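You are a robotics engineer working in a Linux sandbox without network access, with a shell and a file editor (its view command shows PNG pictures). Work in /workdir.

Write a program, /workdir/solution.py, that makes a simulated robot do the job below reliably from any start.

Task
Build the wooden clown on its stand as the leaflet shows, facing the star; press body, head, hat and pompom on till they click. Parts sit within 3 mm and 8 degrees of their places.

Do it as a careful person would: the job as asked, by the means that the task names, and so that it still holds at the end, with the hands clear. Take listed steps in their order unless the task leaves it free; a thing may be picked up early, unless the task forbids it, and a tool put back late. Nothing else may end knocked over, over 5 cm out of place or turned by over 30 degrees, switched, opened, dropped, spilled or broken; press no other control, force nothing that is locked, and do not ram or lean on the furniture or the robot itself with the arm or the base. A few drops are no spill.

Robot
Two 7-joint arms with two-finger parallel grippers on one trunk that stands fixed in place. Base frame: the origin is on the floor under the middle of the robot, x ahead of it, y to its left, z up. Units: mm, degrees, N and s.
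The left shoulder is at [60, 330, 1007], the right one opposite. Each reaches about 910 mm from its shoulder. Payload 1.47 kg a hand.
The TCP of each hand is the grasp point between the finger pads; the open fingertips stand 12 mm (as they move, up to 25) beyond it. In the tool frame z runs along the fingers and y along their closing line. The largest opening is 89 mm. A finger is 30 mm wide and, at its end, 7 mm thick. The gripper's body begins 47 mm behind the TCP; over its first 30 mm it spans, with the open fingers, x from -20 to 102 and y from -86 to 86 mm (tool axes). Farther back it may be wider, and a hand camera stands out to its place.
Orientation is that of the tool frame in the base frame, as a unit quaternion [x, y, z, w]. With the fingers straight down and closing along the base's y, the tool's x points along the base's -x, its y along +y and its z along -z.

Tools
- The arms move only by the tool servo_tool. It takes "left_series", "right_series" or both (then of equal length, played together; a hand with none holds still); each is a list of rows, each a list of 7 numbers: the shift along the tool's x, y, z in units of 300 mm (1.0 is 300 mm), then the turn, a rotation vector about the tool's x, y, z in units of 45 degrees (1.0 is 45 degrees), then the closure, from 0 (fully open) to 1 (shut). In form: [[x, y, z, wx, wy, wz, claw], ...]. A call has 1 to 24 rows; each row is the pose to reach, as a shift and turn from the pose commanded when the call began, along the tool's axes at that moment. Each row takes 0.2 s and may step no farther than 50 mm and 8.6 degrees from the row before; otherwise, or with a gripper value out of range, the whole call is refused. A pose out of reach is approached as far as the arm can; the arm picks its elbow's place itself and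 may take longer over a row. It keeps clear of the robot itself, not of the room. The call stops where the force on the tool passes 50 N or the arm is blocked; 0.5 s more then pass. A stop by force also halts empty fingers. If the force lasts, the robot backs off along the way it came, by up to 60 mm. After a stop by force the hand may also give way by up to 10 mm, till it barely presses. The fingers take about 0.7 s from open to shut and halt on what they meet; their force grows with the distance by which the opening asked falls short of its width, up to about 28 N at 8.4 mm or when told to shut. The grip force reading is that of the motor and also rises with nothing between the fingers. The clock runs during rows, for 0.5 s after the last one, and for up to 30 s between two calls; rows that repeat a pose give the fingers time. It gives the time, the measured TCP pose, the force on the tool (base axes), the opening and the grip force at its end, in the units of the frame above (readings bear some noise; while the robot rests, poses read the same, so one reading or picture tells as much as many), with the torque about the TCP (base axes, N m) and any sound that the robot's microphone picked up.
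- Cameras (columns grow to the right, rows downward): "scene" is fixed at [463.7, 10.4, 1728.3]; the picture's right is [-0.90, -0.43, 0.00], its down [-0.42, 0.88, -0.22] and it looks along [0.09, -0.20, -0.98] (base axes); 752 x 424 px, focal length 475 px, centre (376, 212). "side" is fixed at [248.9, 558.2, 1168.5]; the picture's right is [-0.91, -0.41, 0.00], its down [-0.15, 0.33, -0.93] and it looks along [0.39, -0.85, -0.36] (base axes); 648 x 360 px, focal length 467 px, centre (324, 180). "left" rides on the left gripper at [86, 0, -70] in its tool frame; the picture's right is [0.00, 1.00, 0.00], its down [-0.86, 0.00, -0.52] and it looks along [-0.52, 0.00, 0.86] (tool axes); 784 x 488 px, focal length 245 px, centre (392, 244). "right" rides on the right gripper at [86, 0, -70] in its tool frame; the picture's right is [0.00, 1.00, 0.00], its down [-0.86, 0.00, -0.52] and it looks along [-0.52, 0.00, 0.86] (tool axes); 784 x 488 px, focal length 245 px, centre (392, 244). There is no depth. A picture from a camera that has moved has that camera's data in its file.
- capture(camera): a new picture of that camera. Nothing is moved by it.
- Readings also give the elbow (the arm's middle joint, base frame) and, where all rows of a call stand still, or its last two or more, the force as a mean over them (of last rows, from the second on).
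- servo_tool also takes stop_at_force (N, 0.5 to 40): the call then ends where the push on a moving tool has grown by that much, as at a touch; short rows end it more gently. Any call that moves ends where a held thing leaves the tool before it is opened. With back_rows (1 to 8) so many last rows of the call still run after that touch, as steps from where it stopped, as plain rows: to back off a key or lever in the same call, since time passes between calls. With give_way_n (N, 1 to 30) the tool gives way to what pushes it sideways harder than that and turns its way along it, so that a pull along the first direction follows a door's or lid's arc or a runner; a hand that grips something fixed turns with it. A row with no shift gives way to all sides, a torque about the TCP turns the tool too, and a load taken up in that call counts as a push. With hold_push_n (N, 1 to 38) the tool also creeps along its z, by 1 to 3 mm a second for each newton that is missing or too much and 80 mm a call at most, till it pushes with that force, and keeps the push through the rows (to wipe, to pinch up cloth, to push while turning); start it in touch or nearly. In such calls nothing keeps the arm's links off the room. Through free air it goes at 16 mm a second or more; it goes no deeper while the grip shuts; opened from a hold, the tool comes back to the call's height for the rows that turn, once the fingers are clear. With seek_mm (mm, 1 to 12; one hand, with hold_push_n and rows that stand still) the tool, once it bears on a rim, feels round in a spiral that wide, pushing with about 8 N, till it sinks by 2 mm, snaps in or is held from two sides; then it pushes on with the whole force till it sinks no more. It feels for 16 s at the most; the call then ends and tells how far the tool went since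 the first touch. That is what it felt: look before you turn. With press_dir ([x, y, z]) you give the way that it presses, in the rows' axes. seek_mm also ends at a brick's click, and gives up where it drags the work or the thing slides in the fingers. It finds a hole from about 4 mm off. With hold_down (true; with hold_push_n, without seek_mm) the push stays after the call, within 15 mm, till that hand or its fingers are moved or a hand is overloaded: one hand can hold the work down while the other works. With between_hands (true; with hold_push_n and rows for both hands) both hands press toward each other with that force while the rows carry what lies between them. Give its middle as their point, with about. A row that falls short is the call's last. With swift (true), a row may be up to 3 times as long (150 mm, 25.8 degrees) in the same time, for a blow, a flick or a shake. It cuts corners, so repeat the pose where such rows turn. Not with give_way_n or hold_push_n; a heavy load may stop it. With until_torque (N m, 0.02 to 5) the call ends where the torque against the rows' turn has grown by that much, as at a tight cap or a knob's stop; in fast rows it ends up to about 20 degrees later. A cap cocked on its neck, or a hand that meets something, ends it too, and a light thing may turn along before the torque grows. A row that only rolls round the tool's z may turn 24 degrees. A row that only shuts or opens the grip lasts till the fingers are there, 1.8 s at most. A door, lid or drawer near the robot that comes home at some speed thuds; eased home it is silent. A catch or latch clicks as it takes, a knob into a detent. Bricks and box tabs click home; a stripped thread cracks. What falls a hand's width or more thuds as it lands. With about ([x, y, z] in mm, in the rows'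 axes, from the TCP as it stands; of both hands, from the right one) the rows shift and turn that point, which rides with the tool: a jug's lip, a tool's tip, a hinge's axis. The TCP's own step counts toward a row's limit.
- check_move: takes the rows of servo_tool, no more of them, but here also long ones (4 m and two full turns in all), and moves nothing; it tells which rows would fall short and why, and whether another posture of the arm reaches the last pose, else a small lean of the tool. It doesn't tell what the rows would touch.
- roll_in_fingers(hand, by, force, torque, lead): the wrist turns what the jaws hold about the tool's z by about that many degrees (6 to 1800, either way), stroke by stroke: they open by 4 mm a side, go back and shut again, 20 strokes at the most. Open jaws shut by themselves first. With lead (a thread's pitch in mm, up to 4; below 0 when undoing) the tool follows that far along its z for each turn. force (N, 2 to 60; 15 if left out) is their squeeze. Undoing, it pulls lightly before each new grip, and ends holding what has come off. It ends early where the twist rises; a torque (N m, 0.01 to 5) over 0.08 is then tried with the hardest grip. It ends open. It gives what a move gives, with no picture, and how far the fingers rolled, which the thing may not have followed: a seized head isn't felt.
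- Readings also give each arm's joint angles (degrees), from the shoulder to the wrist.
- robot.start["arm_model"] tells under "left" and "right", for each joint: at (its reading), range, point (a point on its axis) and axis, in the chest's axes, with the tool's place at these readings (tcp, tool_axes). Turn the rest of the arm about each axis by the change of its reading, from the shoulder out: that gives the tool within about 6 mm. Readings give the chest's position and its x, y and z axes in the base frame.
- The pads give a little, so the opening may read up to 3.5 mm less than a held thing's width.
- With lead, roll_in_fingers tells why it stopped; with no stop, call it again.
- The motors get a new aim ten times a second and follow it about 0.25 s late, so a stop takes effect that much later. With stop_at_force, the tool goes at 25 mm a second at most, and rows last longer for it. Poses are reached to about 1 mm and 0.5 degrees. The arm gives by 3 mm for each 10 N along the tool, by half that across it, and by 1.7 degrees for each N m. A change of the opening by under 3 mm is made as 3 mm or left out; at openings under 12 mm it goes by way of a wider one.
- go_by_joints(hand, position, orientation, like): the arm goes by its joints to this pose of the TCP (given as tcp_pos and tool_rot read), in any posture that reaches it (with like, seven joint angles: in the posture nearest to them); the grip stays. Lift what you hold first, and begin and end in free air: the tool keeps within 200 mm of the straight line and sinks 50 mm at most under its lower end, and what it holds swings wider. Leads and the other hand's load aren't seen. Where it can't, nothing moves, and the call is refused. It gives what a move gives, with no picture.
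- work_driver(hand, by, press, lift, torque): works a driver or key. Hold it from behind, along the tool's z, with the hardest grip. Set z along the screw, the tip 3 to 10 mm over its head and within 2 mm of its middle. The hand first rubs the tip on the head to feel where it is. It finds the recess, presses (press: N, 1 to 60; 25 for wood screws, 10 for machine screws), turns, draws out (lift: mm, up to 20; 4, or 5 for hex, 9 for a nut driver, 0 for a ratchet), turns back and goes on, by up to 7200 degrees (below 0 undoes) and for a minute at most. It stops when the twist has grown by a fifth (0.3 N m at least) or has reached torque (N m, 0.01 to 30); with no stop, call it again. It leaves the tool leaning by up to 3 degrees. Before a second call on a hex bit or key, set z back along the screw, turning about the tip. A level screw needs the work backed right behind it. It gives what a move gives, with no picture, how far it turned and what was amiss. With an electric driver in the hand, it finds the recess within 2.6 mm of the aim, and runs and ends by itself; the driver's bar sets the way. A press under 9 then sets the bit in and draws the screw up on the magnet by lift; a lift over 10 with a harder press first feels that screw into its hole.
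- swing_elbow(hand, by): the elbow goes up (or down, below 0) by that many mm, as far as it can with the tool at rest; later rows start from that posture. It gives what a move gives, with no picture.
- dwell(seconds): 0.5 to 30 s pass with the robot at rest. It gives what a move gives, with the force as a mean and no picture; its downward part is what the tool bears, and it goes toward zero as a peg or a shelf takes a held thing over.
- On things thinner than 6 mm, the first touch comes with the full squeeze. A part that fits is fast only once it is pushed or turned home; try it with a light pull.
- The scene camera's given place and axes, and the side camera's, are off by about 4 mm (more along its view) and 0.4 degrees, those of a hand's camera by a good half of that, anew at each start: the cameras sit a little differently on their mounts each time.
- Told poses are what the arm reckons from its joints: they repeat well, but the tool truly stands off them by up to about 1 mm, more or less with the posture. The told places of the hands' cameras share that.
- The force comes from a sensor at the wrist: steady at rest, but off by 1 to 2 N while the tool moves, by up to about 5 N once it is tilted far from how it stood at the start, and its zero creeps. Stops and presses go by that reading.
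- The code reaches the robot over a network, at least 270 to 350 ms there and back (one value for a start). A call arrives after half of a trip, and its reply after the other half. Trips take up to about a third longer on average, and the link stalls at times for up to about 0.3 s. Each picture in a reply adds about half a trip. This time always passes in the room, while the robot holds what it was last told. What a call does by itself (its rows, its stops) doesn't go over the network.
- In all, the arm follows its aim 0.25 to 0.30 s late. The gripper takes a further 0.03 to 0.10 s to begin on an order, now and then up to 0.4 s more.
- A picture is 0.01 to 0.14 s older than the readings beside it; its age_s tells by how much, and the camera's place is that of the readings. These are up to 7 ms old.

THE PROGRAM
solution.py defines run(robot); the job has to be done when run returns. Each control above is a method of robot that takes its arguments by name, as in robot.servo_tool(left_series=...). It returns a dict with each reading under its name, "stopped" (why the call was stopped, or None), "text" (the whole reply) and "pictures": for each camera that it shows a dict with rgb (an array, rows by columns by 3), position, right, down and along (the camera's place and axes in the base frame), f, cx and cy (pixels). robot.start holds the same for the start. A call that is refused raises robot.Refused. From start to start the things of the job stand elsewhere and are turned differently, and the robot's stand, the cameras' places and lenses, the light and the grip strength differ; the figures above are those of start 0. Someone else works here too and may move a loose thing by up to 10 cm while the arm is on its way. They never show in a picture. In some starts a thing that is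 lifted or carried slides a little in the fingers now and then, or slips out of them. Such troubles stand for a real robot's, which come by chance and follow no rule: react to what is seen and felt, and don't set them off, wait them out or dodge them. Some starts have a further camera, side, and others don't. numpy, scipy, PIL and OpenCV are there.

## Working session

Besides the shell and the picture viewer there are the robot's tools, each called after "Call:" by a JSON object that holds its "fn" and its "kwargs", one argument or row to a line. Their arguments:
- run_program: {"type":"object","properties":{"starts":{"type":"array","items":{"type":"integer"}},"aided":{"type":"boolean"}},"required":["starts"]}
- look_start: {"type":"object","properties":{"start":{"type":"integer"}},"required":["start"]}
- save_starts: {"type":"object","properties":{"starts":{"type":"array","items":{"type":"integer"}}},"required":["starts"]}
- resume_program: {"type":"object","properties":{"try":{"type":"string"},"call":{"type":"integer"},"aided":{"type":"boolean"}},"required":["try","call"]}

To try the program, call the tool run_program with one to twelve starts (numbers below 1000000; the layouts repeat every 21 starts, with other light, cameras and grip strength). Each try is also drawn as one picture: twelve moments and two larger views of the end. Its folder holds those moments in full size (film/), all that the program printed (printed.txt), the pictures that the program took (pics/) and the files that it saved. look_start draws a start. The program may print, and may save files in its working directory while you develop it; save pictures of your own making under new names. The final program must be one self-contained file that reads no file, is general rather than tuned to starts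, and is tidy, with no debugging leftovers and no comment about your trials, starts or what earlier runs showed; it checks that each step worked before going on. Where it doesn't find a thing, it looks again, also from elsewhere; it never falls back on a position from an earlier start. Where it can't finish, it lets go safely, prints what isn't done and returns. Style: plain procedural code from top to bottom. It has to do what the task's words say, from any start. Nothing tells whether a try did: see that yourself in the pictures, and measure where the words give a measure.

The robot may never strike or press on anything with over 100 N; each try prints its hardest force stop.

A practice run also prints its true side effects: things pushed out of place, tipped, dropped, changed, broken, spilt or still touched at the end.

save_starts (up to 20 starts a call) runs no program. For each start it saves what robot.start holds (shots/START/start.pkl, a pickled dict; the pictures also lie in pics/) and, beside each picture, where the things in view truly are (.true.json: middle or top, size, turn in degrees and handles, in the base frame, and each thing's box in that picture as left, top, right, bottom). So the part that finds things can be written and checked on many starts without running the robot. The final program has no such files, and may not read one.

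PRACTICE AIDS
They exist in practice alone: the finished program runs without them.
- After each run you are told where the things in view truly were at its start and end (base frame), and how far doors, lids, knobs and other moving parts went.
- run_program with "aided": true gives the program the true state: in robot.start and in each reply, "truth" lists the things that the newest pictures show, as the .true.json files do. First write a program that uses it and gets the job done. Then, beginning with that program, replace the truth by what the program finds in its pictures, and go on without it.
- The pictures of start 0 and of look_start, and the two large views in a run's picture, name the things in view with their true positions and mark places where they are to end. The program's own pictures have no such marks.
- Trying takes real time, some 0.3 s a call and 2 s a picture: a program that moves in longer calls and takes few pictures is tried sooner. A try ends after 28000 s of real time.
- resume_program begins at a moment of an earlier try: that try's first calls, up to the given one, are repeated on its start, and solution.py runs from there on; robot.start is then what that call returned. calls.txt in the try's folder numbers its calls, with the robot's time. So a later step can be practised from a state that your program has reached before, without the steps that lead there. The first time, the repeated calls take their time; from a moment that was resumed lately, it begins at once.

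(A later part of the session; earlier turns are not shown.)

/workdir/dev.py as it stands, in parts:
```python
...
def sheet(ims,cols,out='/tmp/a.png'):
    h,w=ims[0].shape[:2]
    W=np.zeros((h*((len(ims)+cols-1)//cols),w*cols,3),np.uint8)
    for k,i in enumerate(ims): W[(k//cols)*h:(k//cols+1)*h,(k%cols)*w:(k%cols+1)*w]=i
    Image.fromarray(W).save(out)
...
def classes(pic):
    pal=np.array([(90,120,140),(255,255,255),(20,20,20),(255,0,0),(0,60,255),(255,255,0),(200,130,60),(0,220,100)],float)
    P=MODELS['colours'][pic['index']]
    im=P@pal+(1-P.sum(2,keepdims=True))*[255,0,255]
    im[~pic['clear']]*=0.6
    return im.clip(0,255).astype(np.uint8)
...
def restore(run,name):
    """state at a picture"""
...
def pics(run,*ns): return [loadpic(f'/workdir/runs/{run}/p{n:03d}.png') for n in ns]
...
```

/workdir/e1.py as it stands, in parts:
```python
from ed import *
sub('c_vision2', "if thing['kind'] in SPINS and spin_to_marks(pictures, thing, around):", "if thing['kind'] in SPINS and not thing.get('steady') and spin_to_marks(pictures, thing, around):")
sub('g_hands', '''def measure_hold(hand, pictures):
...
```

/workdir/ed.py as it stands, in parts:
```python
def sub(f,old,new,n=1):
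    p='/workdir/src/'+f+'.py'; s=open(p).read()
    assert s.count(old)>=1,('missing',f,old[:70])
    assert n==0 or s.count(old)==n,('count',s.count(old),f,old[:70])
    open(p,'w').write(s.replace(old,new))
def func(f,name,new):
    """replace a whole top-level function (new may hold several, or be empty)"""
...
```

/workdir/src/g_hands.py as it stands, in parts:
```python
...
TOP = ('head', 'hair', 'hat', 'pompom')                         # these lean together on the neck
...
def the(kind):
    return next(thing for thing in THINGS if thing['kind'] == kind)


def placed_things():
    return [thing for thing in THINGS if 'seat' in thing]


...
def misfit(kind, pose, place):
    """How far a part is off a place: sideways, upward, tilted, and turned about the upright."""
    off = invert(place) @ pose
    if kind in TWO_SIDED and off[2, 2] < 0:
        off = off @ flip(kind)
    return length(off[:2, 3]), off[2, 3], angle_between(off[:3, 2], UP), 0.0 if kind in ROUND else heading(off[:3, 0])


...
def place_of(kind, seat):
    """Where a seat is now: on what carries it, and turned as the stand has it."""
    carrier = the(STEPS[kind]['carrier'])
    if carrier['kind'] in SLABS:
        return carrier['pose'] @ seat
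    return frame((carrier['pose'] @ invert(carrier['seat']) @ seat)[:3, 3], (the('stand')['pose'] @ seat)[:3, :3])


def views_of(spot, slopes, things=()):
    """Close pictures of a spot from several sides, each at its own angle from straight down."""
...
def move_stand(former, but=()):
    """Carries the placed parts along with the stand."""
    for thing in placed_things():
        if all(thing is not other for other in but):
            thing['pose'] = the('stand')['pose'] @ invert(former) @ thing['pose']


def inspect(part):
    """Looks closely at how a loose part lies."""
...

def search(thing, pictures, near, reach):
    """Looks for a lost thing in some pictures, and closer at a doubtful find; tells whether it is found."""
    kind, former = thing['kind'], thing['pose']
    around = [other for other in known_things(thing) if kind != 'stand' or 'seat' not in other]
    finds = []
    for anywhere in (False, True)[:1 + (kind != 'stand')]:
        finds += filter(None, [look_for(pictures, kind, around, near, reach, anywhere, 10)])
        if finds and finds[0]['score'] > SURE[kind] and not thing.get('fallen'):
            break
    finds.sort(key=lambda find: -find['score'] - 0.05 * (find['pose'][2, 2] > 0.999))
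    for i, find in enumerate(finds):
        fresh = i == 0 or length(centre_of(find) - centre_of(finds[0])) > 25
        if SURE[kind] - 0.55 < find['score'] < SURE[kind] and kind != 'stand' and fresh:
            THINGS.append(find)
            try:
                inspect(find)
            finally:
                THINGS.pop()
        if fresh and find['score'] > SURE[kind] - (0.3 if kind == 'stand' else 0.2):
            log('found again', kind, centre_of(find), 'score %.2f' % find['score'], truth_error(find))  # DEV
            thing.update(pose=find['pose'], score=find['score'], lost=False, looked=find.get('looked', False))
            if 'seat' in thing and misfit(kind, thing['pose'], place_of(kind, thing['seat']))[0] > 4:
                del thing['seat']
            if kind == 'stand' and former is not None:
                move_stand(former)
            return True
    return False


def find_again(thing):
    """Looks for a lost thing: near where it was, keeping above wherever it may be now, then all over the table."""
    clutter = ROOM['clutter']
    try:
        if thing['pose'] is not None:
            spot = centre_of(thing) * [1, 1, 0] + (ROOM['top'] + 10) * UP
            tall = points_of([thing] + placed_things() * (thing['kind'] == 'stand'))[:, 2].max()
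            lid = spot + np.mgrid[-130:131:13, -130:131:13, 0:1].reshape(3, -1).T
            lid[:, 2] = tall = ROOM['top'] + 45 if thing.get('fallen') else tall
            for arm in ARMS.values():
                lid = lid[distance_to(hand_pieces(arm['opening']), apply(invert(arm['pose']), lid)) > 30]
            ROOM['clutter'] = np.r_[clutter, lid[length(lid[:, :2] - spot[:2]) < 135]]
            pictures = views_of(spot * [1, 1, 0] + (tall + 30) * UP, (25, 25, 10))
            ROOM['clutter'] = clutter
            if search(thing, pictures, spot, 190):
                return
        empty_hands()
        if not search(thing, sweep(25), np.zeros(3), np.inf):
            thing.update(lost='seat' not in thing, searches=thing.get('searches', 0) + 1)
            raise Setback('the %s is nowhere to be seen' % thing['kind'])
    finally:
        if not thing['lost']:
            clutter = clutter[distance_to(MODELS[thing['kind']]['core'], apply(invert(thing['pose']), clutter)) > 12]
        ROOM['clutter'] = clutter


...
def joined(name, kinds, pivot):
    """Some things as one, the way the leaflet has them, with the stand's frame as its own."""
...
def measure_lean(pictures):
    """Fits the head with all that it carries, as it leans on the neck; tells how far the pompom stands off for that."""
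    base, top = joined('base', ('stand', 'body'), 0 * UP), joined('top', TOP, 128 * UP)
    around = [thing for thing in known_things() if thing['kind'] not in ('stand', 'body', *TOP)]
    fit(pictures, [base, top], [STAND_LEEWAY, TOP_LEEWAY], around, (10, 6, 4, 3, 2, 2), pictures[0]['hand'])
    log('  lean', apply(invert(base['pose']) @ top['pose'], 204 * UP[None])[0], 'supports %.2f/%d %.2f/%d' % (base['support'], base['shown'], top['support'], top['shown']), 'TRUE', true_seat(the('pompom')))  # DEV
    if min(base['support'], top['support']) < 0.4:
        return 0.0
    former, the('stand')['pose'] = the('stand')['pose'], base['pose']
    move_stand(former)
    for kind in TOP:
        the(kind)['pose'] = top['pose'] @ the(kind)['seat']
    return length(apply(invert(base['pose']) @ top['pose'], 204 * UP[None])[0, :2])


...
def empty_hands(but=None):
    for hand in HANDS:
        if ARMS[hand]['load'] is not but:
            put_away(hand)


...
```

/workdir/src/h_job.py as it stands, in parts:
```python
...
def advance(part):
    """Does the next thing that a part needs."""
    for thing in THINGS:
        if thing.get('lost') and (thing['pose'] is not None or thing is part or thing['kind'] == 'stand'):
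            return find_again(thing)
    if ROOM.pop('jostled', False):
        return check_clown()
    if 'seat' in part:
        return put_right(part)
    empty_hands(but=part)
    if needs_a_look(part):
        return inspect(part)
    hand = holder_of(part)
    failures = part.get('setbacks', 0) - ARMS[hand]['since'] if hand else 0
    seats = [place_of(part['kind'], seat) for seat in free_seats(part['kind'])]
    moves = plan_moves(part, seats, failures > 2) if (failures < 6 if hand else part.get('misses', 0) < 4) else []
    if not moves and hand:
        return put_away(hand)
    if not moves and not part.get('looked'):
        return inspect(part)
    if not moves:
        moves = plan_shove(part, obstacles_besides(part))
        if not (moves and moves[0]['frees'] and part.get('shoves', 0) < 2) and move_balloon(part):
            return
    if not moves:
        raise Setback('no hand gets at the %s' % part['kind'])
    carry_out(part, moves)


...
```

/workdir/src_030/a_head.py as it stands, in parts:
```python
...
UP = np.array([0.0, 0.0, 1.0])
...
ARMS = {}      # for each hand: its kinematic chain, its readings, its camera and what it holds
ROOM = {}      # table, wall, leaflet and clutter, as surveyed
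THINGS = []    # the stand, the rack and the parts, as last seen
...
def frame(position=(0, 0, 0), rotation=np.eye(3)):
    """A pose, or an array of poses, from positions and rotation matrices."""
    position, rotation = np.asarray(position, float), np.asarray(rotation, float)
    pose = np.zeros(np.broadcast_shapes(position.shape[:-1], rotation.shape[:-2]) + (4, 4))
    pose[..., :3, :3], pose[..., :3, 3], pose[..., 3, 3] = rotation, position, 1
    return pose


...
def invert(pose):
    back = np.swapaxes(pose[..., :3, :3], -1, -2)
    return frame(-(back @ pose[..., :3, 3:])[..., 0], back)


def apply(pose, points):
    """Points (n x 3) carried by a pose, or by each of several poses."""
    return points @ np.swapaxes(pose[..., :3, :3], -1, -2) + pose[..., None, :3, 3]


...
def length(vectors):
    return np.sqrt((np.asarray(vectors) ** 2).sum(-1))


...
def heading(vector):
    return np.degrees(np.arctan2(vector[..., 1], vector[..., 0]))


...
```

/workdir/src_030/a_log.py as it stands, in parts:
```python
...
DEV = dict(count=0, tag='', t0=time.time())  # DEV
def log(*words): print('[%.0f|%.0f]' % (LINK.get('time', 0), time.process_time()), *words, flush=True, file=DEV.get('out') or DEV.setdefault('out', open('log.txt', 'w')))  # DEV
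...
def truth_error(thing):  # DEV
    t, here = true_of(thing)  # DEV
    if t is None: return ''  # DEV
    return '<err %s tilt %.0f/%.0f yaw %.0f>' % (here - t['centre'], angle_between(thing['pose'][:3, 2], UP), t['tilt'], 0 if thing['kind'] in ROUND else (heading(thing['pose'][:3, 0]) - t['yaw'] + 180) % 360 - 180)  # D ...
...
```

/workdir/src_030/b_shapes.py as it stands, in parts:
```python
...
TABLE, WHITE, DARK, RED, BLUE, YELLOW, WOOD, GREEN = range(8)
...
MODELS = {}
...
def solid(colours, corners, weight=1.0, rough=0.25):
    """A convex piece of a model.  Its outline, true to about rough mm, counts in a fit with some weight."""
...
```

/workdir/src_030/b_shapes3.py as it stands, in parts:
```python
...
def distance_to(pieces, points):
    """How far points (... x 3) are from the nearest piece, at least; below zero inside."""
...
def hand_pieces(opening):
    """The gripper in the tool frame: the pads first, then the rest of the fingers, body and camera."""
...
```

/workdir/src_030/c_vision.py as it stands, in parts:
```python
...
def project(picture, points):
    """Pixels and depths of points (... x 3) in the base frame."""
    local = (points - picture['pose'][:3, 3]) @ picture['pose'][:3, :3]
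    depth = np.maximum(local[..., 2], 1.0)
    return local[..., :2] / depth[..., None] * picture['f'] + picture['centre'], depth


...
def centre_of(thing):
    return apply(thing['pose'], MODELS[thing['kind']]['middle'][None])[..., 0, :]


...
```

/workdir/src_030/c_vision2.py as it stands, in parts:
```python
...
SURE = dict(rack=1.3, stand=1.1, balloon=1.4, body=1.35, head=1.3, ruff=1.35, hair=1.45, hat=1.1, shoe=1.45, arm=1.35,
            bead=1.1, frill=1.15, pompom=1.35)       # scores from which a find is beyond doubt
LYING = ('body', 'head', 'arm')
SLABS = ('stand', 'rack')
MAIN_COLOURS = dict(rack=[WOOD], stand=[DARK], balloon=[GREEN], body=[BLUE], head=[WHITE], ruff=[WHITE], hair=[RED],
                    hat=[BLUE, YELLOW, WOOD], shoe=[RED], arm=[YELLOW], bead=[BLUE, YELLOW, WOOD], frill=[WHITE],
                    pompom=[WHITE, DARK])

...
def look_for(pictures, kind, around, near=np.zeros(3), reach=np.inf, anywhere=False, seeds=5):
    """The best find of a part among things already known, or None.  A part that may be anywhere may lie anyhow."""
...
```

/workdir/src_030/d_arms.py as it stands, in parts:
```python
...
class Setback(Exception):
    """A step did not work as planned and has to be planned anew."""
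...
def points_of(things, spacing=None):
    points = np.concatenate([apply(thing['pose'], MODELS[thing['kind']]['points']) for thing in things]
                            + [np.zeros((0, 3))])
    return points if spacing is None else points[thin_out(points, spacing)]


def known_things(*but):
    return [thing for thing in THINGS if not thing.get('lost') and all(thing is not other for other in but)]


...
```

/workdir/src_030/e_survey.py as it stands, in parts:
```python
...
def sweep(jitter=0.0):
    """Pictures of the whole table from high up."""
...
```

```bash
cd /workdir && for s in 8 11 15 4 19; do echo "=== $s"; ./lg 032_start$s 2 | grep -E "STRESS|SETBACK|candidate (frill|ruff)|found again|inspected (frill|ruff)" | tail -22 | cut -c1-150; done
```

```text
=== 8
[729|111] candidate frill [ 501. -102.6 761.4] tilt 74 score 0.33 support 0.18
[729|111] candidate frill [494.6 -7.8 753.3] tilt 84 score 0.32 support 0.21
[729|111] candidate frill [495.5 -52.5 755.7] tilt 84 score 0.31 support 0.23
[729|111] candidate frill [494.3 -73.3 755.7] tilt 101 score 0.22 support 0.13
[756|112] inspected frill score -0.12 <err [19.7 64.5 -0.5] tilt 138/0 yaw 0>
[830|115] candidate frill [ 486.9 -475.1 750.4] tilt 144 score 0.85 support 0.20
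[830|115] candidate frill [ 489.3 -455.1 753.9] tilt 90 score 0.72 support 0.20
[830|115] candidate frill [ 488.2 -416.8 750.5] tilt 143 score 0.73 support 0.24
[830|115] candidate frill [ 488.5 -461.2 753.2] tilt 106 score 0.70 support 0.17
[830|115] candidate frill [ 492. -402.7 757.9] tilt 86 score 0.82 support 0.43
[830|115] candidate frill [ 491.7 -355.5 753. ] tilt 91 score 0.83 support 0.44
[830|115] candidate frill [ 834.3 -483.4 754.9] tilt 68 score 0.59 support 0.26
[830|115] candidate frill [ 698.2 -482.4 756. ] tilt 72 score 0.60 support 0.27
[830|115] candidate frill [ 748. -483.1 754.2] tilt 66 score 0.66 support 0.27
[830|115] candidate frill [ 773.2 -481.8 756.5] tilt 112 score 0.62 support 0.25
[850|117] candidate frill [ 501.4 -463.8 764. ] tilt 108 score 0.61 support 0.16
[850|117] candidate frill [ 482.3 -470.2 758.8] tilt 98 score 0.53 support 0.12
[850|117] candidate frill [ 500.8 -471.1 761.6] tilt 92 score 0.52 support 0.13
[850|117] candidate frill [ 509.2 -474.9 759.5] tilt 85 score 0.55 support 0.13
[850|117] candidate frill [ 509. -474.8 760.1] tilt 94 score 0.55 support 0.14
[850|117] inspected frill score 0.61 <err [-247.6 -37.8 11.1] tilt 108/90 yaw 0>
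[850|117] SETBACK the frill is nowhere to be seen
=== 11
[922|184] candidate frill [506.9 11.8 754.9] tilt 34 score 0.34 support 0.21
[922|184] candidate frill [505.7 43.5 751. ] tilt 41 score 0.37 support 0.25
[922|184] candidate frill [511.2 -1.8 750.7] tilt 126 score 0.13 support 0.21
[922|184] candidate frill [492.2 -18.3 754.5] tilt 136 score 0.30 support 0.18
[922|184] candidate frill [502.5 -80.7 753.1] tilt 127 score 0.20 support 0.16
[922|184] candidate frill [503.4 74. 753.7] tilt 116 score 0.33 support 0.22
[922|184] candidate frill [495.2 19.5 755.9] tilt 114 score 0.31 support 0.17
[922|184] candidate frill [491.9 -55.8 754.3] tilt 69 score 0.21 support 0.18
[986|185] candidate frill [761. 275.4 744. ] tilt 0 score 0.39 support 0.22
[986|185] candidate frill [761.3 266.4 744. ] tilt 0 score 0.29 support 0.21
[986|187] candidate frill [ 489.9 -458. 755.9] tilt 90 score 0.72 support 0.20
[986|187] candidate frill [ 488.1 -469.2 753.5] tilt 91 score 0.75 support 0.21
[986|187] candidate frill [ 488.9 -444.3 753.8] tilt 95 score 0.70 support 0.23
[986|187] candidate frill [ 500. -405.3 758. ] tilt 73 score 0.83 support 0.47
[986|187] candidate frill [ 491.2 -427.4 758. ] tilt 89 score 0.53 support 0.24
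[986|187] candidate frill [ 853.2 -482.3 756. ] tilt 81 score 0.55 support 0.26
[986|187] candidate frill [ 720.2 -473.1 768.5] tilt 118 score 0.61 support 0.24
[986|187] candidate frill [ 877.6 -482.7 754.4] tilt 65 score 0.60 support 0.26
[986|187] candidate frill [ 776.2 -478.9 758.4] tilt 117 score 0.54 support 0.19
[986|187] candidate frill [ 489.4 -152.2 752.7] tilt 105 score 0.48 support 0.27
[1004|187] inspected frill score -0.25 <err [-151.7 26.3 4.4] tilt 87/90 yaw 0>
[1004|187] SETBACK the frill is nowhere to be seen
=== 15
[2131|300] candidate ruff [ 619.1 -485.4 744. ] tilt 0 score 0.31 support 0.21
[2131|301] candidate ruff [ 540.4 -488.8 772.7] tilt 99 score -0.86 support 0.14
[2131|301] candidate ruff [ 492.4 -457.2 768.4] tilt 76 score 0.62 support 0.19
[2131|301] candidate ruff [ 691.4 -483.5 776.1] tilt 82 score 0.58 support 0.14
[2131|301] candidate ruff [ 498.4 -429.9 770.8] tilt 94 score 0.53 support 0.21
[2131|301] candidate ruff [ 652.9 -489.1 771.2] tilt 97 score -0.84 support 0.16
[2131|301] candidate ruff [ 492.9 -407.5 768.2] tilt 75 score 0.46 support 0.18
[2131|301] candidate ruff [ 489.6 -192.4 769.6] tilt 77 score 0.26 support 0.12
[2131|301] candidate ruff [ 494.6 -224.8 767.5] tilt 91 score 0.11 support 0.13
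[2131|301] candidate ruff [ 495.7 -265. 773.4] tilt 46 score 0.26 support 0.21
[2204|303] candidate ruff [753.8 267.4 743.9] tilt 0 score 0.28 support 0.16
[2204|305] candidate ruff [ 476.9 -468.1 760.7] tilt 30 score -0.81 support 0.19
[2204|305] candidate ruff [ 481.9 -450.2 768.9] tilt 34 score 0.74 support 0.19
[2204|305] candidate ruff [ 718.7 -486.8 767.7] tilt 96 score 0.40 support 0.17
[2204|305] candidate ruff [ 837.9 -487.6 766.9] tilt 94 score -0.83 support 0.17
[2204|305] candidate ruff [ 808. -488.7 766.7] tilt 95 score -0.84 support 0.16
[2204|305] candidate ruff [ 876.2 -485.8 767.4] tilt 98 score 0.54 support 0.11
[2204|305] candidate ruff [ 768.1 -487. 767.2] tilt 93 score -0.84 support 0.16
[2204|305] candidate ruff [ 659.4 -479. 769.9] tilt 107 score 0.53 support 0.18
[2204|305] candidate ruff [ 705.6 -485.6 769.3] tilt 85 score 0.50 support 0.13
[2204|305] candidate ruff [ 502.8 -342.6 766.6] tilt 89 score 0.36 support 0.14
[2204|305] SETBACK the ruff is nowhere to be seen
=== 4
[1845|270] candidate ruff [ 842. -252.8 744.1] tilt 0 score 0.55 support 0.27
[1845|270] candidate ruff [ 835.2 -238.9 743.9] tilt 0 score 0.56 support 0.24
[1845|270] candidate ruff [753. 278.8 743.9] tilt 0 score 0.47 support 0.21
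[1845|270] candidate ruff [ 853.6 -272.6 744. ] tilt 0 score 0.40 support 0.18
[1845|270] candidate ruff [651.3 290. 744. ] tilt 0 score 0.31 support 0.14
[1845|273] candidate ruff [ 830.2 -232.3 765.9] tilt 11 score 1.24 support 0.60
[1845|273] candidate ruff [ 830.6 -230.8 765.1] tilt 5 score 1.29 support 0.60
[1845|273] candidate ruff [ 830.3 -231.8 765.9] tilt 13 score 1.19 support 0.55
[1845|273] candidate ruff [ 479.3 -529. 762.5] tilt 41 score -0.90 support 0.10
[1845|273] candidate ruff [ 845. -535.3 767.6] tilt 96 score -0.83 support 0.17
[1845|273] candidate ruff [ 801.4 -531.4 771.1] tilt 93 score 0.55 support 0.14
[1845|273] candidate ruff [ 478.6 -483.3 767.3] tilt 76 score -0.83 support 0.17
[1845|273] candidate ruff [ 748.9 -533.7 770.8] tilt 84 score 0.56 support 0.14
[1845|273] candidate ruff [ 711.6 -531. 770.3] tilt 112 score 0.57 support 0.08
[1845|273] candidate ruff [ 484.4 -449.4 769.5] tilt 84 score 0.63 support 0.25
[1865|274] candidate ruff [ 833.1 -228.8 760.9] tilt 33 score 0.87 support 0.29
[1865|274] candidate ruff [ 832.6 -223.5 765.9] tilt 65 score 0.65 support 0.21
[1865|274] candidate ruff [ 827.5 -231.7 768.5] tilt 94 score 0.77 support 0.28
[1865|274] candidate ruff [ 834.7 -226.7 766.4] tilt 105 score 0.78 support 0.26
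[1865|274] candidate ruff [ 829.4 -229.6 764.4] tilt 26 score 0.80 support 0.26
[1865|274] inspected ruff score 0.96 <err [-143.9 173.6 -1.4] tilt 13/90 yaw 0>
[1865|274] SETBACK the ruff is nowhere to be seen
=== 19
[1893|276] candidate ruff [ 758.8 -199.2 744. ] tilt 0 score 0.05 support 0.28
[1893|277] candidate ruff [ 492. -418.7 770. ] tilt 105 score 0.79 support 0.28
[1893|277] candidate ruff [ 500.4 -416. 775.5] tilt 57 score 0.69 support 0.28
[1893|277] candidate ruff [ 743. -205.9 747.1] tilt 8 score 0.24 support 0.18
[1893|277] candidate ruff [ 740.8 -210.3 745.1] tilt 177 score 0.38 support 0.26
[1893|277] candidate ruff [ 491.5 -163.4 765.9] tilt 90 score 0.28 support 0.15
[1893|277] candidate ruff [ 499.5 -177.1 770.1] tilt 90 score 0.11 support 0.10
[1893|277] candidate ruff [ 634.7 -225.7 765.7] tilt 98 score 0.68 support 0.58
[1893|277] candidate ruff [ 491.6 -145.2 767.7] tilt 113 score 0.15 support 0.12
[1893|277] candidate ruff [ 485. -263.2 765.2] tilt 98 score 0.19 support 0.12
[1964|279] candidate ruff [754.9 271.9 744. ] tilt 0 score 0.34 support 0.17
[1964|281] candidate ruff [ 485.8 -484.1 767.2] tilt 105 score 0.61 support 0.08
[1964|281] candidate ruff [ 872.9 -483. 772. ] tilt 83 score 0.53 support 0.13
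[1964|281] candidate ruff [ 773.3 -485.6 771.5] tilt 73 score -0.89 support 0.11
[1964|281] candidate ruff [ 483. -472.3 766.4] tilt 87 score 0.53 support 0.14
[1964|281] candidate ruff [ 673.4 -485.4 773.4] tilt 111 score -0.88 support 0.12
[1964|281] candidate ruff [ 678.9 -481.9 774. ] tilt 69 score 0.58 support 0.12
[1964|281] candidate ruff [ 484.2 -433.9 766.6] tilt 96 score 0.43 support 0.14
[1964|281] candidate ruff [ 784.1 -482.3 770. ] tilt 97 score 0.50 support 0.16
[1964|281] candidate ruff [ 737.6 -483.3 772.9] tilt 73 score 0.55 support 0.10
[1964|281] candidate ruff [ 831.6 -485.5 766.6] tilt 101 score -0.79 support 0.21
[1964|281] SETBACK the ruff is nowhere to be seen
```

```bash
cd /workdir && sed -n 1,135p src/c_vision.py; grep -n "def edge_gap" -A14 src/d_arms.py; grep -n "def room_gap" -A8 src/d_arms.py; for a in pass "set down"; do for k in shoe frill bead body arm ruff head hair hat pompom balloon; do echo -n "$k $(cat runs/0{24,29,30}_*/log.txt | grep -c "== $k $a") | "; done; echo $a; done
```

```text
# ---------------------------------------------------------------- pictures and colours

CAMERA_MOUNT = frame((85.6, 0, -70.4), turn('YZ', -31, 90))
MOUNT_DOUBT = np.repeat([2.5, 0.2], 3)
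PLACE_DOUBT = 0.3      # how far a hand may be off its told place, from one posture to the next
ARM_DOUBT = 0.8        # and how far the whole arm may be
FINGER_EDGES = np.array([[(-12, 44.45, 11), (12, 44.45, 11)], [(-14.2, 44.5, -20), (-14.2, 44.5, 8)],
                         [(14.7, 47.5, 11.3), (14.7, 50.5, 11.3)], [(16, 51.1, 9), (16, 51.45, -1)]])
OWN_BODY_ROW = 412     # below this row a hand camera sees its own gripper
COLOUR_LINES = {       # ends of a line in (log red/green, log blue/green) relative to the table, and its width
    TABLE: ((0.0, 0.0), (0.015, -0.015), 0.035), WHITE: ((0.10, -0.05), (0.14, -0.09), 0.04),
    DARK: ((0.08, -0.02), (0.13, -0.07), 0.05), RED: ((0.65, -0.05), (2.4, 0.0), 0.18),
    BLUE: ((-0.22, 0.24), (-1.3, 0.6), 0.11), YELLOW: ((0.2, -0.8), (0.3, -1.9), 0.12),
    WOOD: ((0.25, -0.28), (0.42, -0.62), 0.07), GREEN: ((-0.5, -0.13), (-1.6, -0.25), 0.11)}


def build_colour_table():
    """For every balanced colour, in 64 steps a channel, how likely each colour class is."""
    levels = np.log((np.arange(64) * 4 + 2 + 6.0) / 134)
    red, green, blue = (axis.ravel() for axis in np.meshgrid(levels, levels, levels, indexing='ij'))
    chroma, light = np.stack([red - green, blue - green], 1), (red + green + blue) / 3
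    grain = 0.022 * np.exp(-light)
    likely = np.zeros((len(light), len(COLOUR_LINES)))
    for colour, (start, end, width) in COLOUR_LINES.items():
        line = np.subtract(end, start)
        along = np.clip((chroma - start) @ line / (line @ line), 0, 1)
        off = length(chroma - start - along[:, None] * line) / np.hypot(width, grain)
        likely[:, colour] = (1 + off ** 2 / 6) ** -4
    likely[:, TABLE] /= (1 + np.exp(-(light + 1.1) / 0.1)) * (1 + np.exp((light - 0.3) / 0.04))
    likely[:, WHITE] /= 1 + np.exp(-(light + 0.5) / 0.1)
    likely[:, DARK] /= 1 + np.exp((light + 0.25) / 0.06)
    MODELS['colours'] = (likely / (likely.sum(1, keepdims=True) + 0.003)).astype(np.float32)


def colour_index(rgb):
    steps = np.clip(rgb * 0.25, 0, 63).astype(np.int32)
    return (steps[..., 0] << 12) + (steps[..., 1] << 6) + steps[..., 2]


def project(picture, points):
    """Pixels and depths of points (... x 3) in the base frame."""
    local = (points - picture['pose'][:3, 3]) @ picture['pose'][:3, :3]
    depth = np.maximum(local[..., 2], 1.0)
    return local[..., :2] / depth[..., None] * picture['f'] + picture['centre'], depth


def rays(picture, pixels):
    """The directions of pixels, scaled to unit depth."""
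    flat = (pixels - picture['centre']) / picture['f']
    return np.concatenate([flat, np.ones(flat.shape[:-1] + (1,))], -1) @ picture['pose'][:3, :3].T


def within(picture, pixels, border=1):
    size = np.array([picture['raw'].shape[1], OWN_BODY_ROW if picture['hand'] else picture['raw'].shape[0]])
    return ((pixels >= border) & (pixels < size - border)).all(-1)


def index_at(picture, points):
    """The colours that a picture shows at these points, and whether it shows the points at all."""
    pixels, _ = project(picture, points)
    seen = within(picture, pixels)
    column, row = np.where(seen, pixels[..., 0], 0).astype(int), np.where(seen, pixels[..., 1], 0).astype(int)
    return picture['index'][row, column], seen & picture['clear'][row, column]


def table_colour(pictures):
    """The median colour of what lies low in front of the robot, which is mostly table."""
    x, y = np.meshgrid(np.arange(520, 820, 4.0), np.arange(-450, 200, 4.0))
    spots = np.stack([x.ravel(), y.ravel(), np.full(x.size, ROOM['top'])], 1)
    samples = []
    for picture in pictures:
        pixels = project(picture, spots)[0]
        pixels = pixels[within(picture, pixels)].astype(int)
        samples.append(cv2.blur(picture['raw'], (3, 3))[pixels[:, 1], pixels[:, 0]] + 1.0)
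    samples = np.concatenate(samples)
    return np.median(samples / samples[:, 1:2], 0) * np.median(samples[:, 1])


def develop(picture, table):
    """Balances a picture on the table's colour, and marks the pixels that the hands leave clear."""
    picture['rgb'] = picture['raw'] * (128 / table).astype(np.float32)
    picture['index'] = colour_index(cv2.GaussianBlur(picture['rgb'], (0, 0), 0.7))
    picture['clear'] = uncovered(picture, picture['hands'])


def uncovered(picture, bodies):
    """The pixels in which none of some bodies shows; bodies are (pieces, pose) pairs."""
    covered = np.zeros(picture['raw'].shape[:2], np.uint8)
    for pieces, pose in bodies:
        for piece in pieces:
            pixels, depth = project(picture, apply(pose, piece['corners']))
            if (depth > 5).all():
                cv2.fillConvexPoly(covered, cv2.convexHull(pixels.astype(np.int32)), 1)
    return cv2.dilate(covered, np.ones((3, 3))) == 0


# ---------------------------------------------------------------- fitting models to outlines

def first_hits(origin, directions, bodies):
    """For each ray the depth of the first piece met, and that piece."""
    depth, met = np.full(len(directions), np.inf), np.full(len(directions), None, object)
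    axis = unit(unit(directions).mean(0))
    cone = np.arccos(np.clip((unit(directions) @ axis).min(), -1, 1))
    for pieces, pose in bodies:
        start, way = (origin - pose[:3, 3]) @ pose[:3, :3], directions @ pose[:3, :3]
        offsets = np.array([piece['middle'] for piece in pieces]) - start
        ranges = length(offsets)
        spans = np.arcsin(np.minimum(1, np.array([piece['radius'] for piece in pieces]) / ranges))
        spans[spans > 1.57] = np.pi
        for i in np.flatnonzero(np.radians(angle_between(offsets, axis @ pose[:3, :3])) < cone + spans):
            near = np.flatnonzero(unit(way) @ offsets[i] >= np.cos(spans[i]) * ranges[i])
            planes = pieces[i]['planes']
            slope = way[near] @ planes[:, :3].T + 1e-12
            cross = -(planes[:, :3] @ start + planes[:, 3]) / slope
            enter = np.where(slope < 0, cross, -np.inf).max(1)
            hit = (enter < np.where(slope > 0, cross, np.inf).min(1)) & (enter > 5) & (enter < depth[near])
            depth[near[hit]], met[near[hit]] = enter[hit], pieces[i]
    return depth, met


def outline(picture, pieces, pose, others, spacing=2.0):
    """The visible stretches of a model's outline at which the colour changes."""
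    rows = []
    for piece in pieces:
        pixels, depth = project(picture, apply(pose, piece['corners']))
        if depth.min() < 20 or not piece['weight']:
            continue
        ring = cv2.convexHull(pixels.astype(np.float32), returnPoints=False)[:, 0]
        following = np.roll(ring, -1)
        sides = pixels[following] - pixels[ring]
        run = np.r_[0, np.cumsum(length(sides))]
        count = int(np.clip(run[-1] / spacing, 10, 90))
        marks = (np.arange(count) + 0.5) / count * run[-1]
        side = np.searchsorted(run, marks) - 1
        share = (marks - run[side]) / length(sides)[side]
112:def edge_gap(points, lean=0.0):
113-    """How far points are from the side wall and from the foot of the leaflets, or from their leaning face."""
114-    ahead = np.interp(points[..., 1], *ROOM['leaflet']) - points[..., 0]
115-    return np.minimum(points[..., 1] - ROOM['wall'], 0.96 * ahead + lean * (points[..., 2] - ROOM['top']))
116-
117-
118-def room_gap(points):
119-    """How far points are from the table top, the side wall and the leaflets."""
120-    return np.minimum(points[..., 2] - ROOM['top'], edge_gap(points, 0.28))
121-
122-
123-def trunk_gap(points):
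124-    """How far points are from the robot's trunk, which lies between, behind and below the shoulders."""
125-    mirrored = np.stack([points[..., 0], np.abs(points[..., 1]), points[..., 2]], -1)
126-    return length(np.maximum(mirrored - ARMS['left']['pivots'][1], 0)) - 75
118:def room_gap(points):
119-    """How far points are from the table top, the side wall and the leaflets."""
120-    return np.minimum(points[..., 2] - ROOM['top'], edge_gap(points, 0.28))
121-
122-
123-def trunk_gap(points):
124-    """How far points are from the robot's trunk, which lies between, behind and below the shoulders."""
125-    mirrored = np.stack([points[..., 0], np.abs(points[..., 1]), points[..., 2]], -1)
126-    return length(np.maximum(mirrored - ARMS['left']['pivots'][1], 0)) - 75
shoe 12 | frill 0 | bead 0 | body 22 | arm 68 | ruff 0 | head 33 | hair 0 | hat 0 | pompom 0 | balloon 0 | pass
shoe 9 | frill 0 | bead 0 | body 6 | arm 7 | ruff 0 | head 3 | hair 0 | hat 0 | pompom 0 | balloon 0 | set down
```

```bash
cd /workdir && cp -r src src_032 && cat ed.py && cat > e.py <<'EOF'
from ed import *
func('g_hands','joined','''def joined(name, things, middle):
    """Some things as one, the way the leaflet has them, with the stand's frame as its own."""
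    pieces, probes = [], []
    for thing in things:
        model, seat = MODELS[thing['kind']], thing.get('seat', frame())
        pieces += [solid(piece['colours'], apply(seat, piece['corners']), piece['weight'], piece['rough'])
                   for piece in model['pieces']]
        probes.append((apply(seat, model['probes']), model['normals'] @ seat[:3, :3].T, model['colours'],
                       model['weights'] * np.sqrt(len(model['points']))))
    points, normals, colours, weights = map(np.concatenate, zip(*probes))
    bare = distance_to(pieces, points + 1.5 * normals) > 0
    MODELS[name] = dict(MODELS['stand'], pieces=pieces, middle=middle, probes=points[bare], normals=normals[bare],
                        colours=colours[bare], weights=weights[bare] / weights[bare].sum())
    return dict(kind=name, pose=the('stand')['pose'])
''')
sub('g_hands',"base, top = joined('base', ('stand', 'body'), 0 * UP), joined('top', TOP, 128 * UP)","base, top = joined('base', map(the, ('stand', 'body')), 0 * UP), joined('top', map(the, TOP), 128 * UP)")
sub('c_vision2',"SLABS = ('stand', 'rack')","SLABS = ('stand', 'clown', 'rack')       # the clown is the stand with all that is on it")
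sub('c_vision2',"bead=1.1, frill=1.15, pompom=1.35) ","bead=1.1, frill=1.15, pompom=1.35, clown=1.1) ")
sub('c_vision2',"pompom=[WHITE, DARK])","pompom=[WHITE, DARK], clown=[DARK])")
EOF
./py e.py; cat > t_clown.py <<'EOF'
from dev import *
import re
def cases(run):
    out=[];cur=[];lost=False
    for l in open(f'runs/{run}/log.txt'):
        if 'SETBACK the stand is not where' in l: lost=True;cur=[]
        m=re.search(r'picture p(\d+)',l)
        if m and lost: cur.append(int(m.group(1)))
        if lost and 'candidate stand' in l and cur:
            out.append(cur);lost=False
    return out
for run in sys.argv[1:]:
  for ns in cases(run):
    try: s=restore(run,'p%03d'%ns[0])
    except Exception as e: print(run,e); continue
    ps=pics(run,*ns); st=the('stand')
    spot=centre_of(st); DEV['out']=open('/dev/null','w')
    DEV['truth']=[t for p in ps for t in p['truth'] or []]
    around=[o for o in known_things(st) if 'seat' not in o]
    t0=time.process_time()
    a=look_for(ps,'stand',around,spot,190,False,10); t1=time.process_time()
    joined('clown',[st]+placed_things(),MODELS['stand']['middle'])
    DEV['out']=sys.stdout if os.environ.get('V') else DEV['out']
    b=look_for(ps,'clown',around,spot,190,False,10); t2=time.process_time()
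    print(run,ns,len(placed_things()),'placed')
    for f,t in((a,t1-t0),(b,t2-t1)):
        if f: print('   ',f['kind'],centre_of(f),'yaw %.0f'%heading(f['pose'][:3,0]),'score %.2f support %.2f'%(f['score'],f['support']),truth_error(dict(f,kind='stand')),'%.1fs'%t)
EOF
./py t_clown.py 014_start12 015_start4 017_start17 019_start42 020_start44 024_start101 024_start105 030_start129 030_start130 032_start1
```

```text
def sub(f,old,new,n=1):
    p='/workdir/src/'+f+'.py'; s=open(p).read()
    assert s.count(old)>=1,('missing',f,old[:70])
    assert n==0 or s.count(old)==n,('count',s.count(old),f,old[:70])
    open(p,'w').write(s.replace(old,new))
def func(f,name,new):
    """replace a whole top-level function (new may hold several, or be empty)"""
    import re
    p='/workdir/src/'+f+'.py'; s=open(p).read()
    m=re.search(r'^def %s\(.*?(?=\n\n\n|\Z)'%name,s,re.S|re.M); assert m,name
    new=new.strip('\n')
    s=s[:m.start()]+new+s[m.end():] if new else s[:m.start()]+s[m.end():].lstrip('\n')
    open(p,'w').write(s.rstrip('\n')+'\n')
014_start12 [230, 231, 232] 12 placed
    stand [ 702.26 -141.73  750.08] yaw -90 score 0.86 support 0.58 <err [ 0.34  0.4  -0.45] tilt 0/0 yaw -0> 0.8s
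    clown [ 701.89 -141.41  750.06] yaw -89 score 0.97 support 0.69 <err [-0.03  0.72 -0.46] tilt 0/0 yaw 1> 7.2s
014_start12 [245, 246, 247] 13 placed
    stand [ 701.55 -140.7   750.09] yaw -90 score 0.81 support 0.56 <err [-0.36  1.42 -0.44] tilt 0/0 yaw -0> 0.8s
    clown [ 701.97 -140.51  750.22] yaw -87 score 1.01 support 0.74 <err [ 0.07  1.62 -0.31] tilt 0/0 yaw 3> 7.7s
014_start12 [250, 251, 252] 13 placed
    stand [ 701.66 -140.99  750.11] yaw -90 score 0.73 support 0.48 <err [-0.26  1.13 -0.41] tilt 0/0 yaw -0> 1.0s
    clown [ 701.82 -140.5   750.2 ] yaw -88 score 1.00 support 0.76 <err [-0.08  1.61 -0.33] tilt 0/0 yaw 2> 12.4s
014_start12 [267, 268, 269] 13 placed
    stand [ 701.88 -141.56  750.11] yaw -90 score 0.88 support 0.57 <err [-0.04  0.56 -0.42] tilt 0/0 yaw -0> 1.4s
    clown [ 701.91 -140.8   750.19] yaw -88 score 1.02 support 0.74 <err [ 0.01  1.33 -0.33] tilt 0/0 yaw 2> 17.0s
014_start12 [272, 273, 274] 13 placed
    stand [ 702.24 -141.06  750.1 ] yaw -90 score 0.83 support 0.54 <err [ 0.32  1.06 -0.43] tilt 0/0 yaw -0> 1.1s
    clown [ 701.9  -140.48  750.21] yaw -88 score 1.06 support 0.78 <err [ 0.01  1.65 -0.31] tilt 0/0 yaw 2> 12.0s
014_start12 [277, 278, 279] 13 placed
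    stand [ 702.03 -140.55  750.09] yaw -90 score 0.79 support 0.52 <err [ 0.11  1.58 -0.43] tilt 0/0 yaw -0> 1.2s
    clown [ 701.98 -140.6   750.2 ] yaw -89 score 0.99 support 0.75 <err [ 0.07  1.53 -0.32] tilt 0/0 yaw 1> 12.4s
014_start12 [294, 295, 296] 13 placed
    stand [ 701.89 -140.48  750.11] yaw -90 score 0.83 support 0.57 <err [-0.03  1.64 -0.42] tilt 0/0 yaw -0> 1.0s
    clown [ 702.03 -140.46  750.16] yaw -88 score 1.03 support 0.77 <err [ 0.12  1.67 -0.37] tilt 0/0 yaw 2> 11.0s
014_start12 [299, 300, 301] 13 placed
    stand [ 701.74 -140.66  750.1 ] yaw -90 score 0.80 support 0.52 <err [-0.18  1.47 -0.43] tilt 0/0 yaw -0> 0.9s
    clown [ 702.08 -140.38  750.17] yaw -88 score 0.98 support 0.73 <err [ 0.17  1.74 -0.36] tilt 0/0 yaw 2> 10.2s
014_start12 [304, 305, 306] 13 placed
    stand [ 701.84 -140.79  750.1 ] yaw -90 score 0.76 support 0.53 <err [-0.08  1.33 -0.42] tilt 0/0 yaw -0> 0.6s
    clown [ 702.17 -140.46  750.2 ] yaw -87 score 1.00 support 0.76 <err [ 0.25  1.66 -0.32] tilt 0/0 yaw 3> 7.7s
015_start4 [65, 66, 67] 4 placed
    stand [601.41 -30.5  750.04] yaw 178 score 1.15 support 0.72 <err [-0.46 -0.59 -0.48] tilt 0/0 yaw 0> 1.1s
    clown [601.29 -30.6  750.05] yaw 178 score 1.10 support 0.75 <err [-0.59 -0.69 -0.48] tilt 0/0 yaw 0> 2.5s
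017_start17 [30, 31, 32] 1 placed
    stand [704.7  -46.72 750.09] yaw -93 score 1.41 support 0.96 <err [-0.22 -0.6  -0.44] tilt 0/0 yaw 0> 1.2s
    clown [704.7  -46.73 750.08] yaw -93 score 0.98 support 0.70 <err [-0.22 -0.6  -0.44] tilt 0/0 yaw 0> 1.8s
019_start42 [94, 95, 96] 6 placed
    stand [ 658.14 -174.75  750.12] yaw -167 score 1.02 support 0.56 <err [ 0.28  0.19 -0.41] tilt 0/0 yaw -0> 1.1s
    clown [ 658.26 -174.92  750.13] yaw -167 score 1.21 support 0.81 <err [ 0.4   0.02 -0.39] tilt 0/0 yaw -0> 3.4s
020_start44 [227, 228, 229] 14 placed
    stand [ 677.79 -122.86  750.1 ] yaw -96 score 0.62 support 0.46 <err [-0.12  0.25 -0.43] tilt 0/0 yaw -0> 0.4s
    clown [ 677.85 -123.09  750.02] yaw -95 score 1.06 support 0.83 <err [-0.04  0.   -0.5 ] tilt 0/0 yaw 1> 5.3s
024_start101 [23, 24, 25] 0 placed
    stand [707.3  -57.42 750.06] yaw -92 score 1.53 support 0.95  0.8s
    clown [707.36 -57.45 750.07] yaw -92 score 1.59 support 0.97  0.8s
024_start105 [102, 103, 104] 6 placed
    stand [ 659.37 -173.67  750.07] yaw -168 score 0.95 support 0.55  0.9s
    clown [ 659.32 -173.97  750.07] yaw -168 score 1.10 support 0.73  3.8s
030_start129 [16, 17, 18] 0 placed
    stand [709.12 -65.43 750.11] yaw -90 score 1.45 support 0.93  0.9s
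    clown [709.11 -65.45 750.11] yaw -90 score 1.45 support 0.93  0.9s
030_start130 [113, 114, 115] 7 placed
    stand [ 697.23 -105.14  750.08] yaw 173 score 0.63 support 0.34  0.8s
    clown [ 697.4  -105.57  750.06] yaw 173 score 1.15 support 0.85  3.7s
032_start1 [127, 128, 129] 7 placed
    stand [ 644.73 -328.12  750.08] yaw -20 score 0.54 support 0.23 <err [-2.37 -5.   -0.45] tilt 0/0 yaw -180> 0.4s
    clown [ 646.79 -321.85  750.15] yaw 160 score 0.98 support 0.68 <err [-0.11  1.02 -0.37] tilt 0/0 yaw -0> 2.8s
```

```bash
cd /workdir && cat > e.py <<'EOF'
from ed import *
func('g_hands','search','''def search(thing, pictures, near, reach):
    """Looks for a lost thing in some pictures, and closer at a doubtful find; tells whether it is found."""
    kind, around, finds = thing['kind'], known_things(thing), []
    for anywhere in (False, True):
        finds += filter(None, [look_for(pictures, kind, around, near, reach, anywhere, 10)])
        if finds and finds[0]['score'] > SURE[kind] and not thing.get('fallen'):
            break
    finds.sort(key=lambda find: -find['score'] - 0.05 * (find['pose'][2, 2] > 0.999))
    for i, find in enumerate(finds):
        fresh = i == 0 or length(centre_of(find) - centre_of(finds[0])) > 25
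        if SURE[kind] - 0.55 < find['score'] < SURE[kind] and fresh:
            THINGS.append(find)
            try:
                inspect(find)
            finally:
                THINGS.pop()
        if fresh and find['score'] > SURE[kind] - 0.2:
            log('found again', kind, centre_of(find), 'score %.2f' % find['score'], truth_error(find))  # DEV
            thing.update(pose=find['pose'], score=find['score'], lost=False, looked=find.get('looked', False))
            if 'seat' in thing and misfit(kind, thing['pose'], place_of(kind, thing['seat']))[0] > 4:
                del thing['seat']
            return True
    return False


def search_stand(stand, pictures, near, reach):
    """Looks for the stand with all that is on it, or else for its plate alone; tells whether it is found."""
    former, around = stand['pose'], [thing for thing in known_things(stand) if 'seat' not in thing]
    joined('clown', [stand] + placed_things(), MODELS['stand']['middle'])
    for kind in ('clown', 'stand'):
        find = look_for(pictures, kind, around, near, reach, seeds=8)
        if find and find['score'] > SURE[kind] - 0.3:
            stand.update(pose=find['pose'], lost=False)
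            log('found again stand as', kind, centre_of(find), 'score %.2f' % find['score'], truth_error(stand))  # DEV
            move_stand(former)
            return True
    return False


def lid_over(thing):
    """Points that cover wherever a lost thing may be by now, but leave the hands a way out; and their middle."""
    if thing['pose'] is None:
        return np.zeros((0, 3)), np.zeros(3)
    tall = points_of([thing] + placed_things() * (thing['kind'] == 'stand'))[:, 2].max()
    middle = np.r_[centre_of(thing)[:2], ROOM['top'] + 45 if thing.get('fallen') else tall]
    lid = middle + np.mgrid[-130:131:13, -130:131:13, 0:1].reshape(3, -1).T
    for arm in ARMS.values():
        lid = lid[distance_to(hand_pieces(arm['opening']), apply(invert(arm['pose']), lid)) > 30]
    return lid[length(lid - middle) < 135], middle
''')
func('g_hands','find_again','''def find_again(thing):
    """Looks for a lost thing from above: first near where it was, then all over the table."""
    clutter, (lid, middle) = ROOM['clutter'], lid_over(thing)
    for reach in (190, np.inf)[thing['pose'] is None:]:
        ROOM['clutter'] = np.r_[clutter, lid]
        try:
            if np.isinf(reach):
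                empty_hands()
            pictures = sweep(25) if np.isinf(reach) else views_of(middle + 30 * UP, (25, 25, 10))
        finally:
            ROOM['clutter'] = clutter
        if (search_stand if thing['kind'] == 'stand' else search)(thing, pictures, middle, reach):
            ROOM['clutter'] = clutter[distance_to(MODELS[thing['kind']]['core'], apply(invert(thing['pose']), clutter)) > 12]
            return
    thing.update(lost='seat' not in thing, searches=thing.get('searches', 0) + 1)
    raise Setback('the %s is nowhere to be seen' % thing['kind'])
''')
sub('g_hands',"""            ROOM['clutter'] = clutter[distance_to(MODELS[thing['kind']]['core'], apply(invert(thing['pose']), clutter)) > 12]
""","""            gaps = distance_to(MODELS[thing['kind']]['core'], apply(invert(thing['pose']), clutter))
            ROOM['clutter'] = clutter[gaps > 12]
""")
EOF
./py e.py; grep -n "picture p\|SETBACK\|STRESS" runs/032_start8/log.txt | awk '/STRESS drop frill/{f=1} f' | cut -c1-90 | head -40
```

```text
445:[454|89] STRESS drop frill [ 626.6 -156.   800. ] tilt 85
448:[458|89] SETBACK the frill slipped out of the right hand
454:[465|90] picture p059 right frill pick
459:[471|90] picture p060 right frill pick
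464:[478|90] picture p061 right frill pick
487:[484|93] picture p062 right frill pick
494:[495|93] picture p063 right frill pick
501:[503|94] picture p064 right frill pick
507:[512|94] picture p065 right frill pick
517:[517|95] picture p066 right frill pick
519:[522|95] picture p067 right frill pick
521:[527|96] picture p068 right frill pick
523:[531|96] picture p069 right frill pick
525:[535|96] picture p070 right frill pick
528:[542|96] picture p071 right frill pick
532:[551|96] picture p072 left frill pick
534:[556|96] picture p073 left frill pick
536:[560|96] picture p074 left frill pick
538:[564|96] picture p075 left frill pick
540:[569|96] picture p076 left frill pick
542:[573|96] picture p077 left frill pick
558:[584|99] picture p078 right frill pick
564:[592|99] picture p079 right frill pick
566:[592|99] SETBACK the frill is nowhere to be seen
571:[598|100] picture p080 right frill pick
576:[604|100] picture p081 right frill pick
581:[610|101] picture p082 right frill pick
602:[618|103] picture p083 right frill pick
608:[628|103] picture p084 right frill pick
612:[634|103] picture p085 right frill pick
614:[639|104] picture p086 right frill pick
616:[643|104] picture p087 right frill pick
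618:[648|104] picture p088 right frill pick
620:[652|104] picture p089 right frill pick
622:[657|104] picture p090 right frill pick
626:[667|104] picture p091 left frill pick
628:[671|104] picture p092 left frill pick
632:[677|104] picture p093 left frill pick
636:[683|104] picture p094 left frill pick
638:[687|105] picture p095 left frill pick
```

```bash
cd /workdir && cat > v.py <<'EOF'
from dev import *
s=restore('032_start8','p066'); ps=pics('032_start8',66,67,68,70)
ims=[]
for p in ps:
    im=np.clip(p['rgb'],0,255).astype(np.uint8).copy(); c=classes(p)
    u=project(p,np.array([749,-426,753.]))[0].astype(int)
    for i in (im,c): cv2.circle(i,tuple(map(int,u)),22,(255,0,255),1)
    ims+=[im[:420],c[:420]]
sheet(ims,2)
EOF
./py v.py
```

```text
(no output)
```

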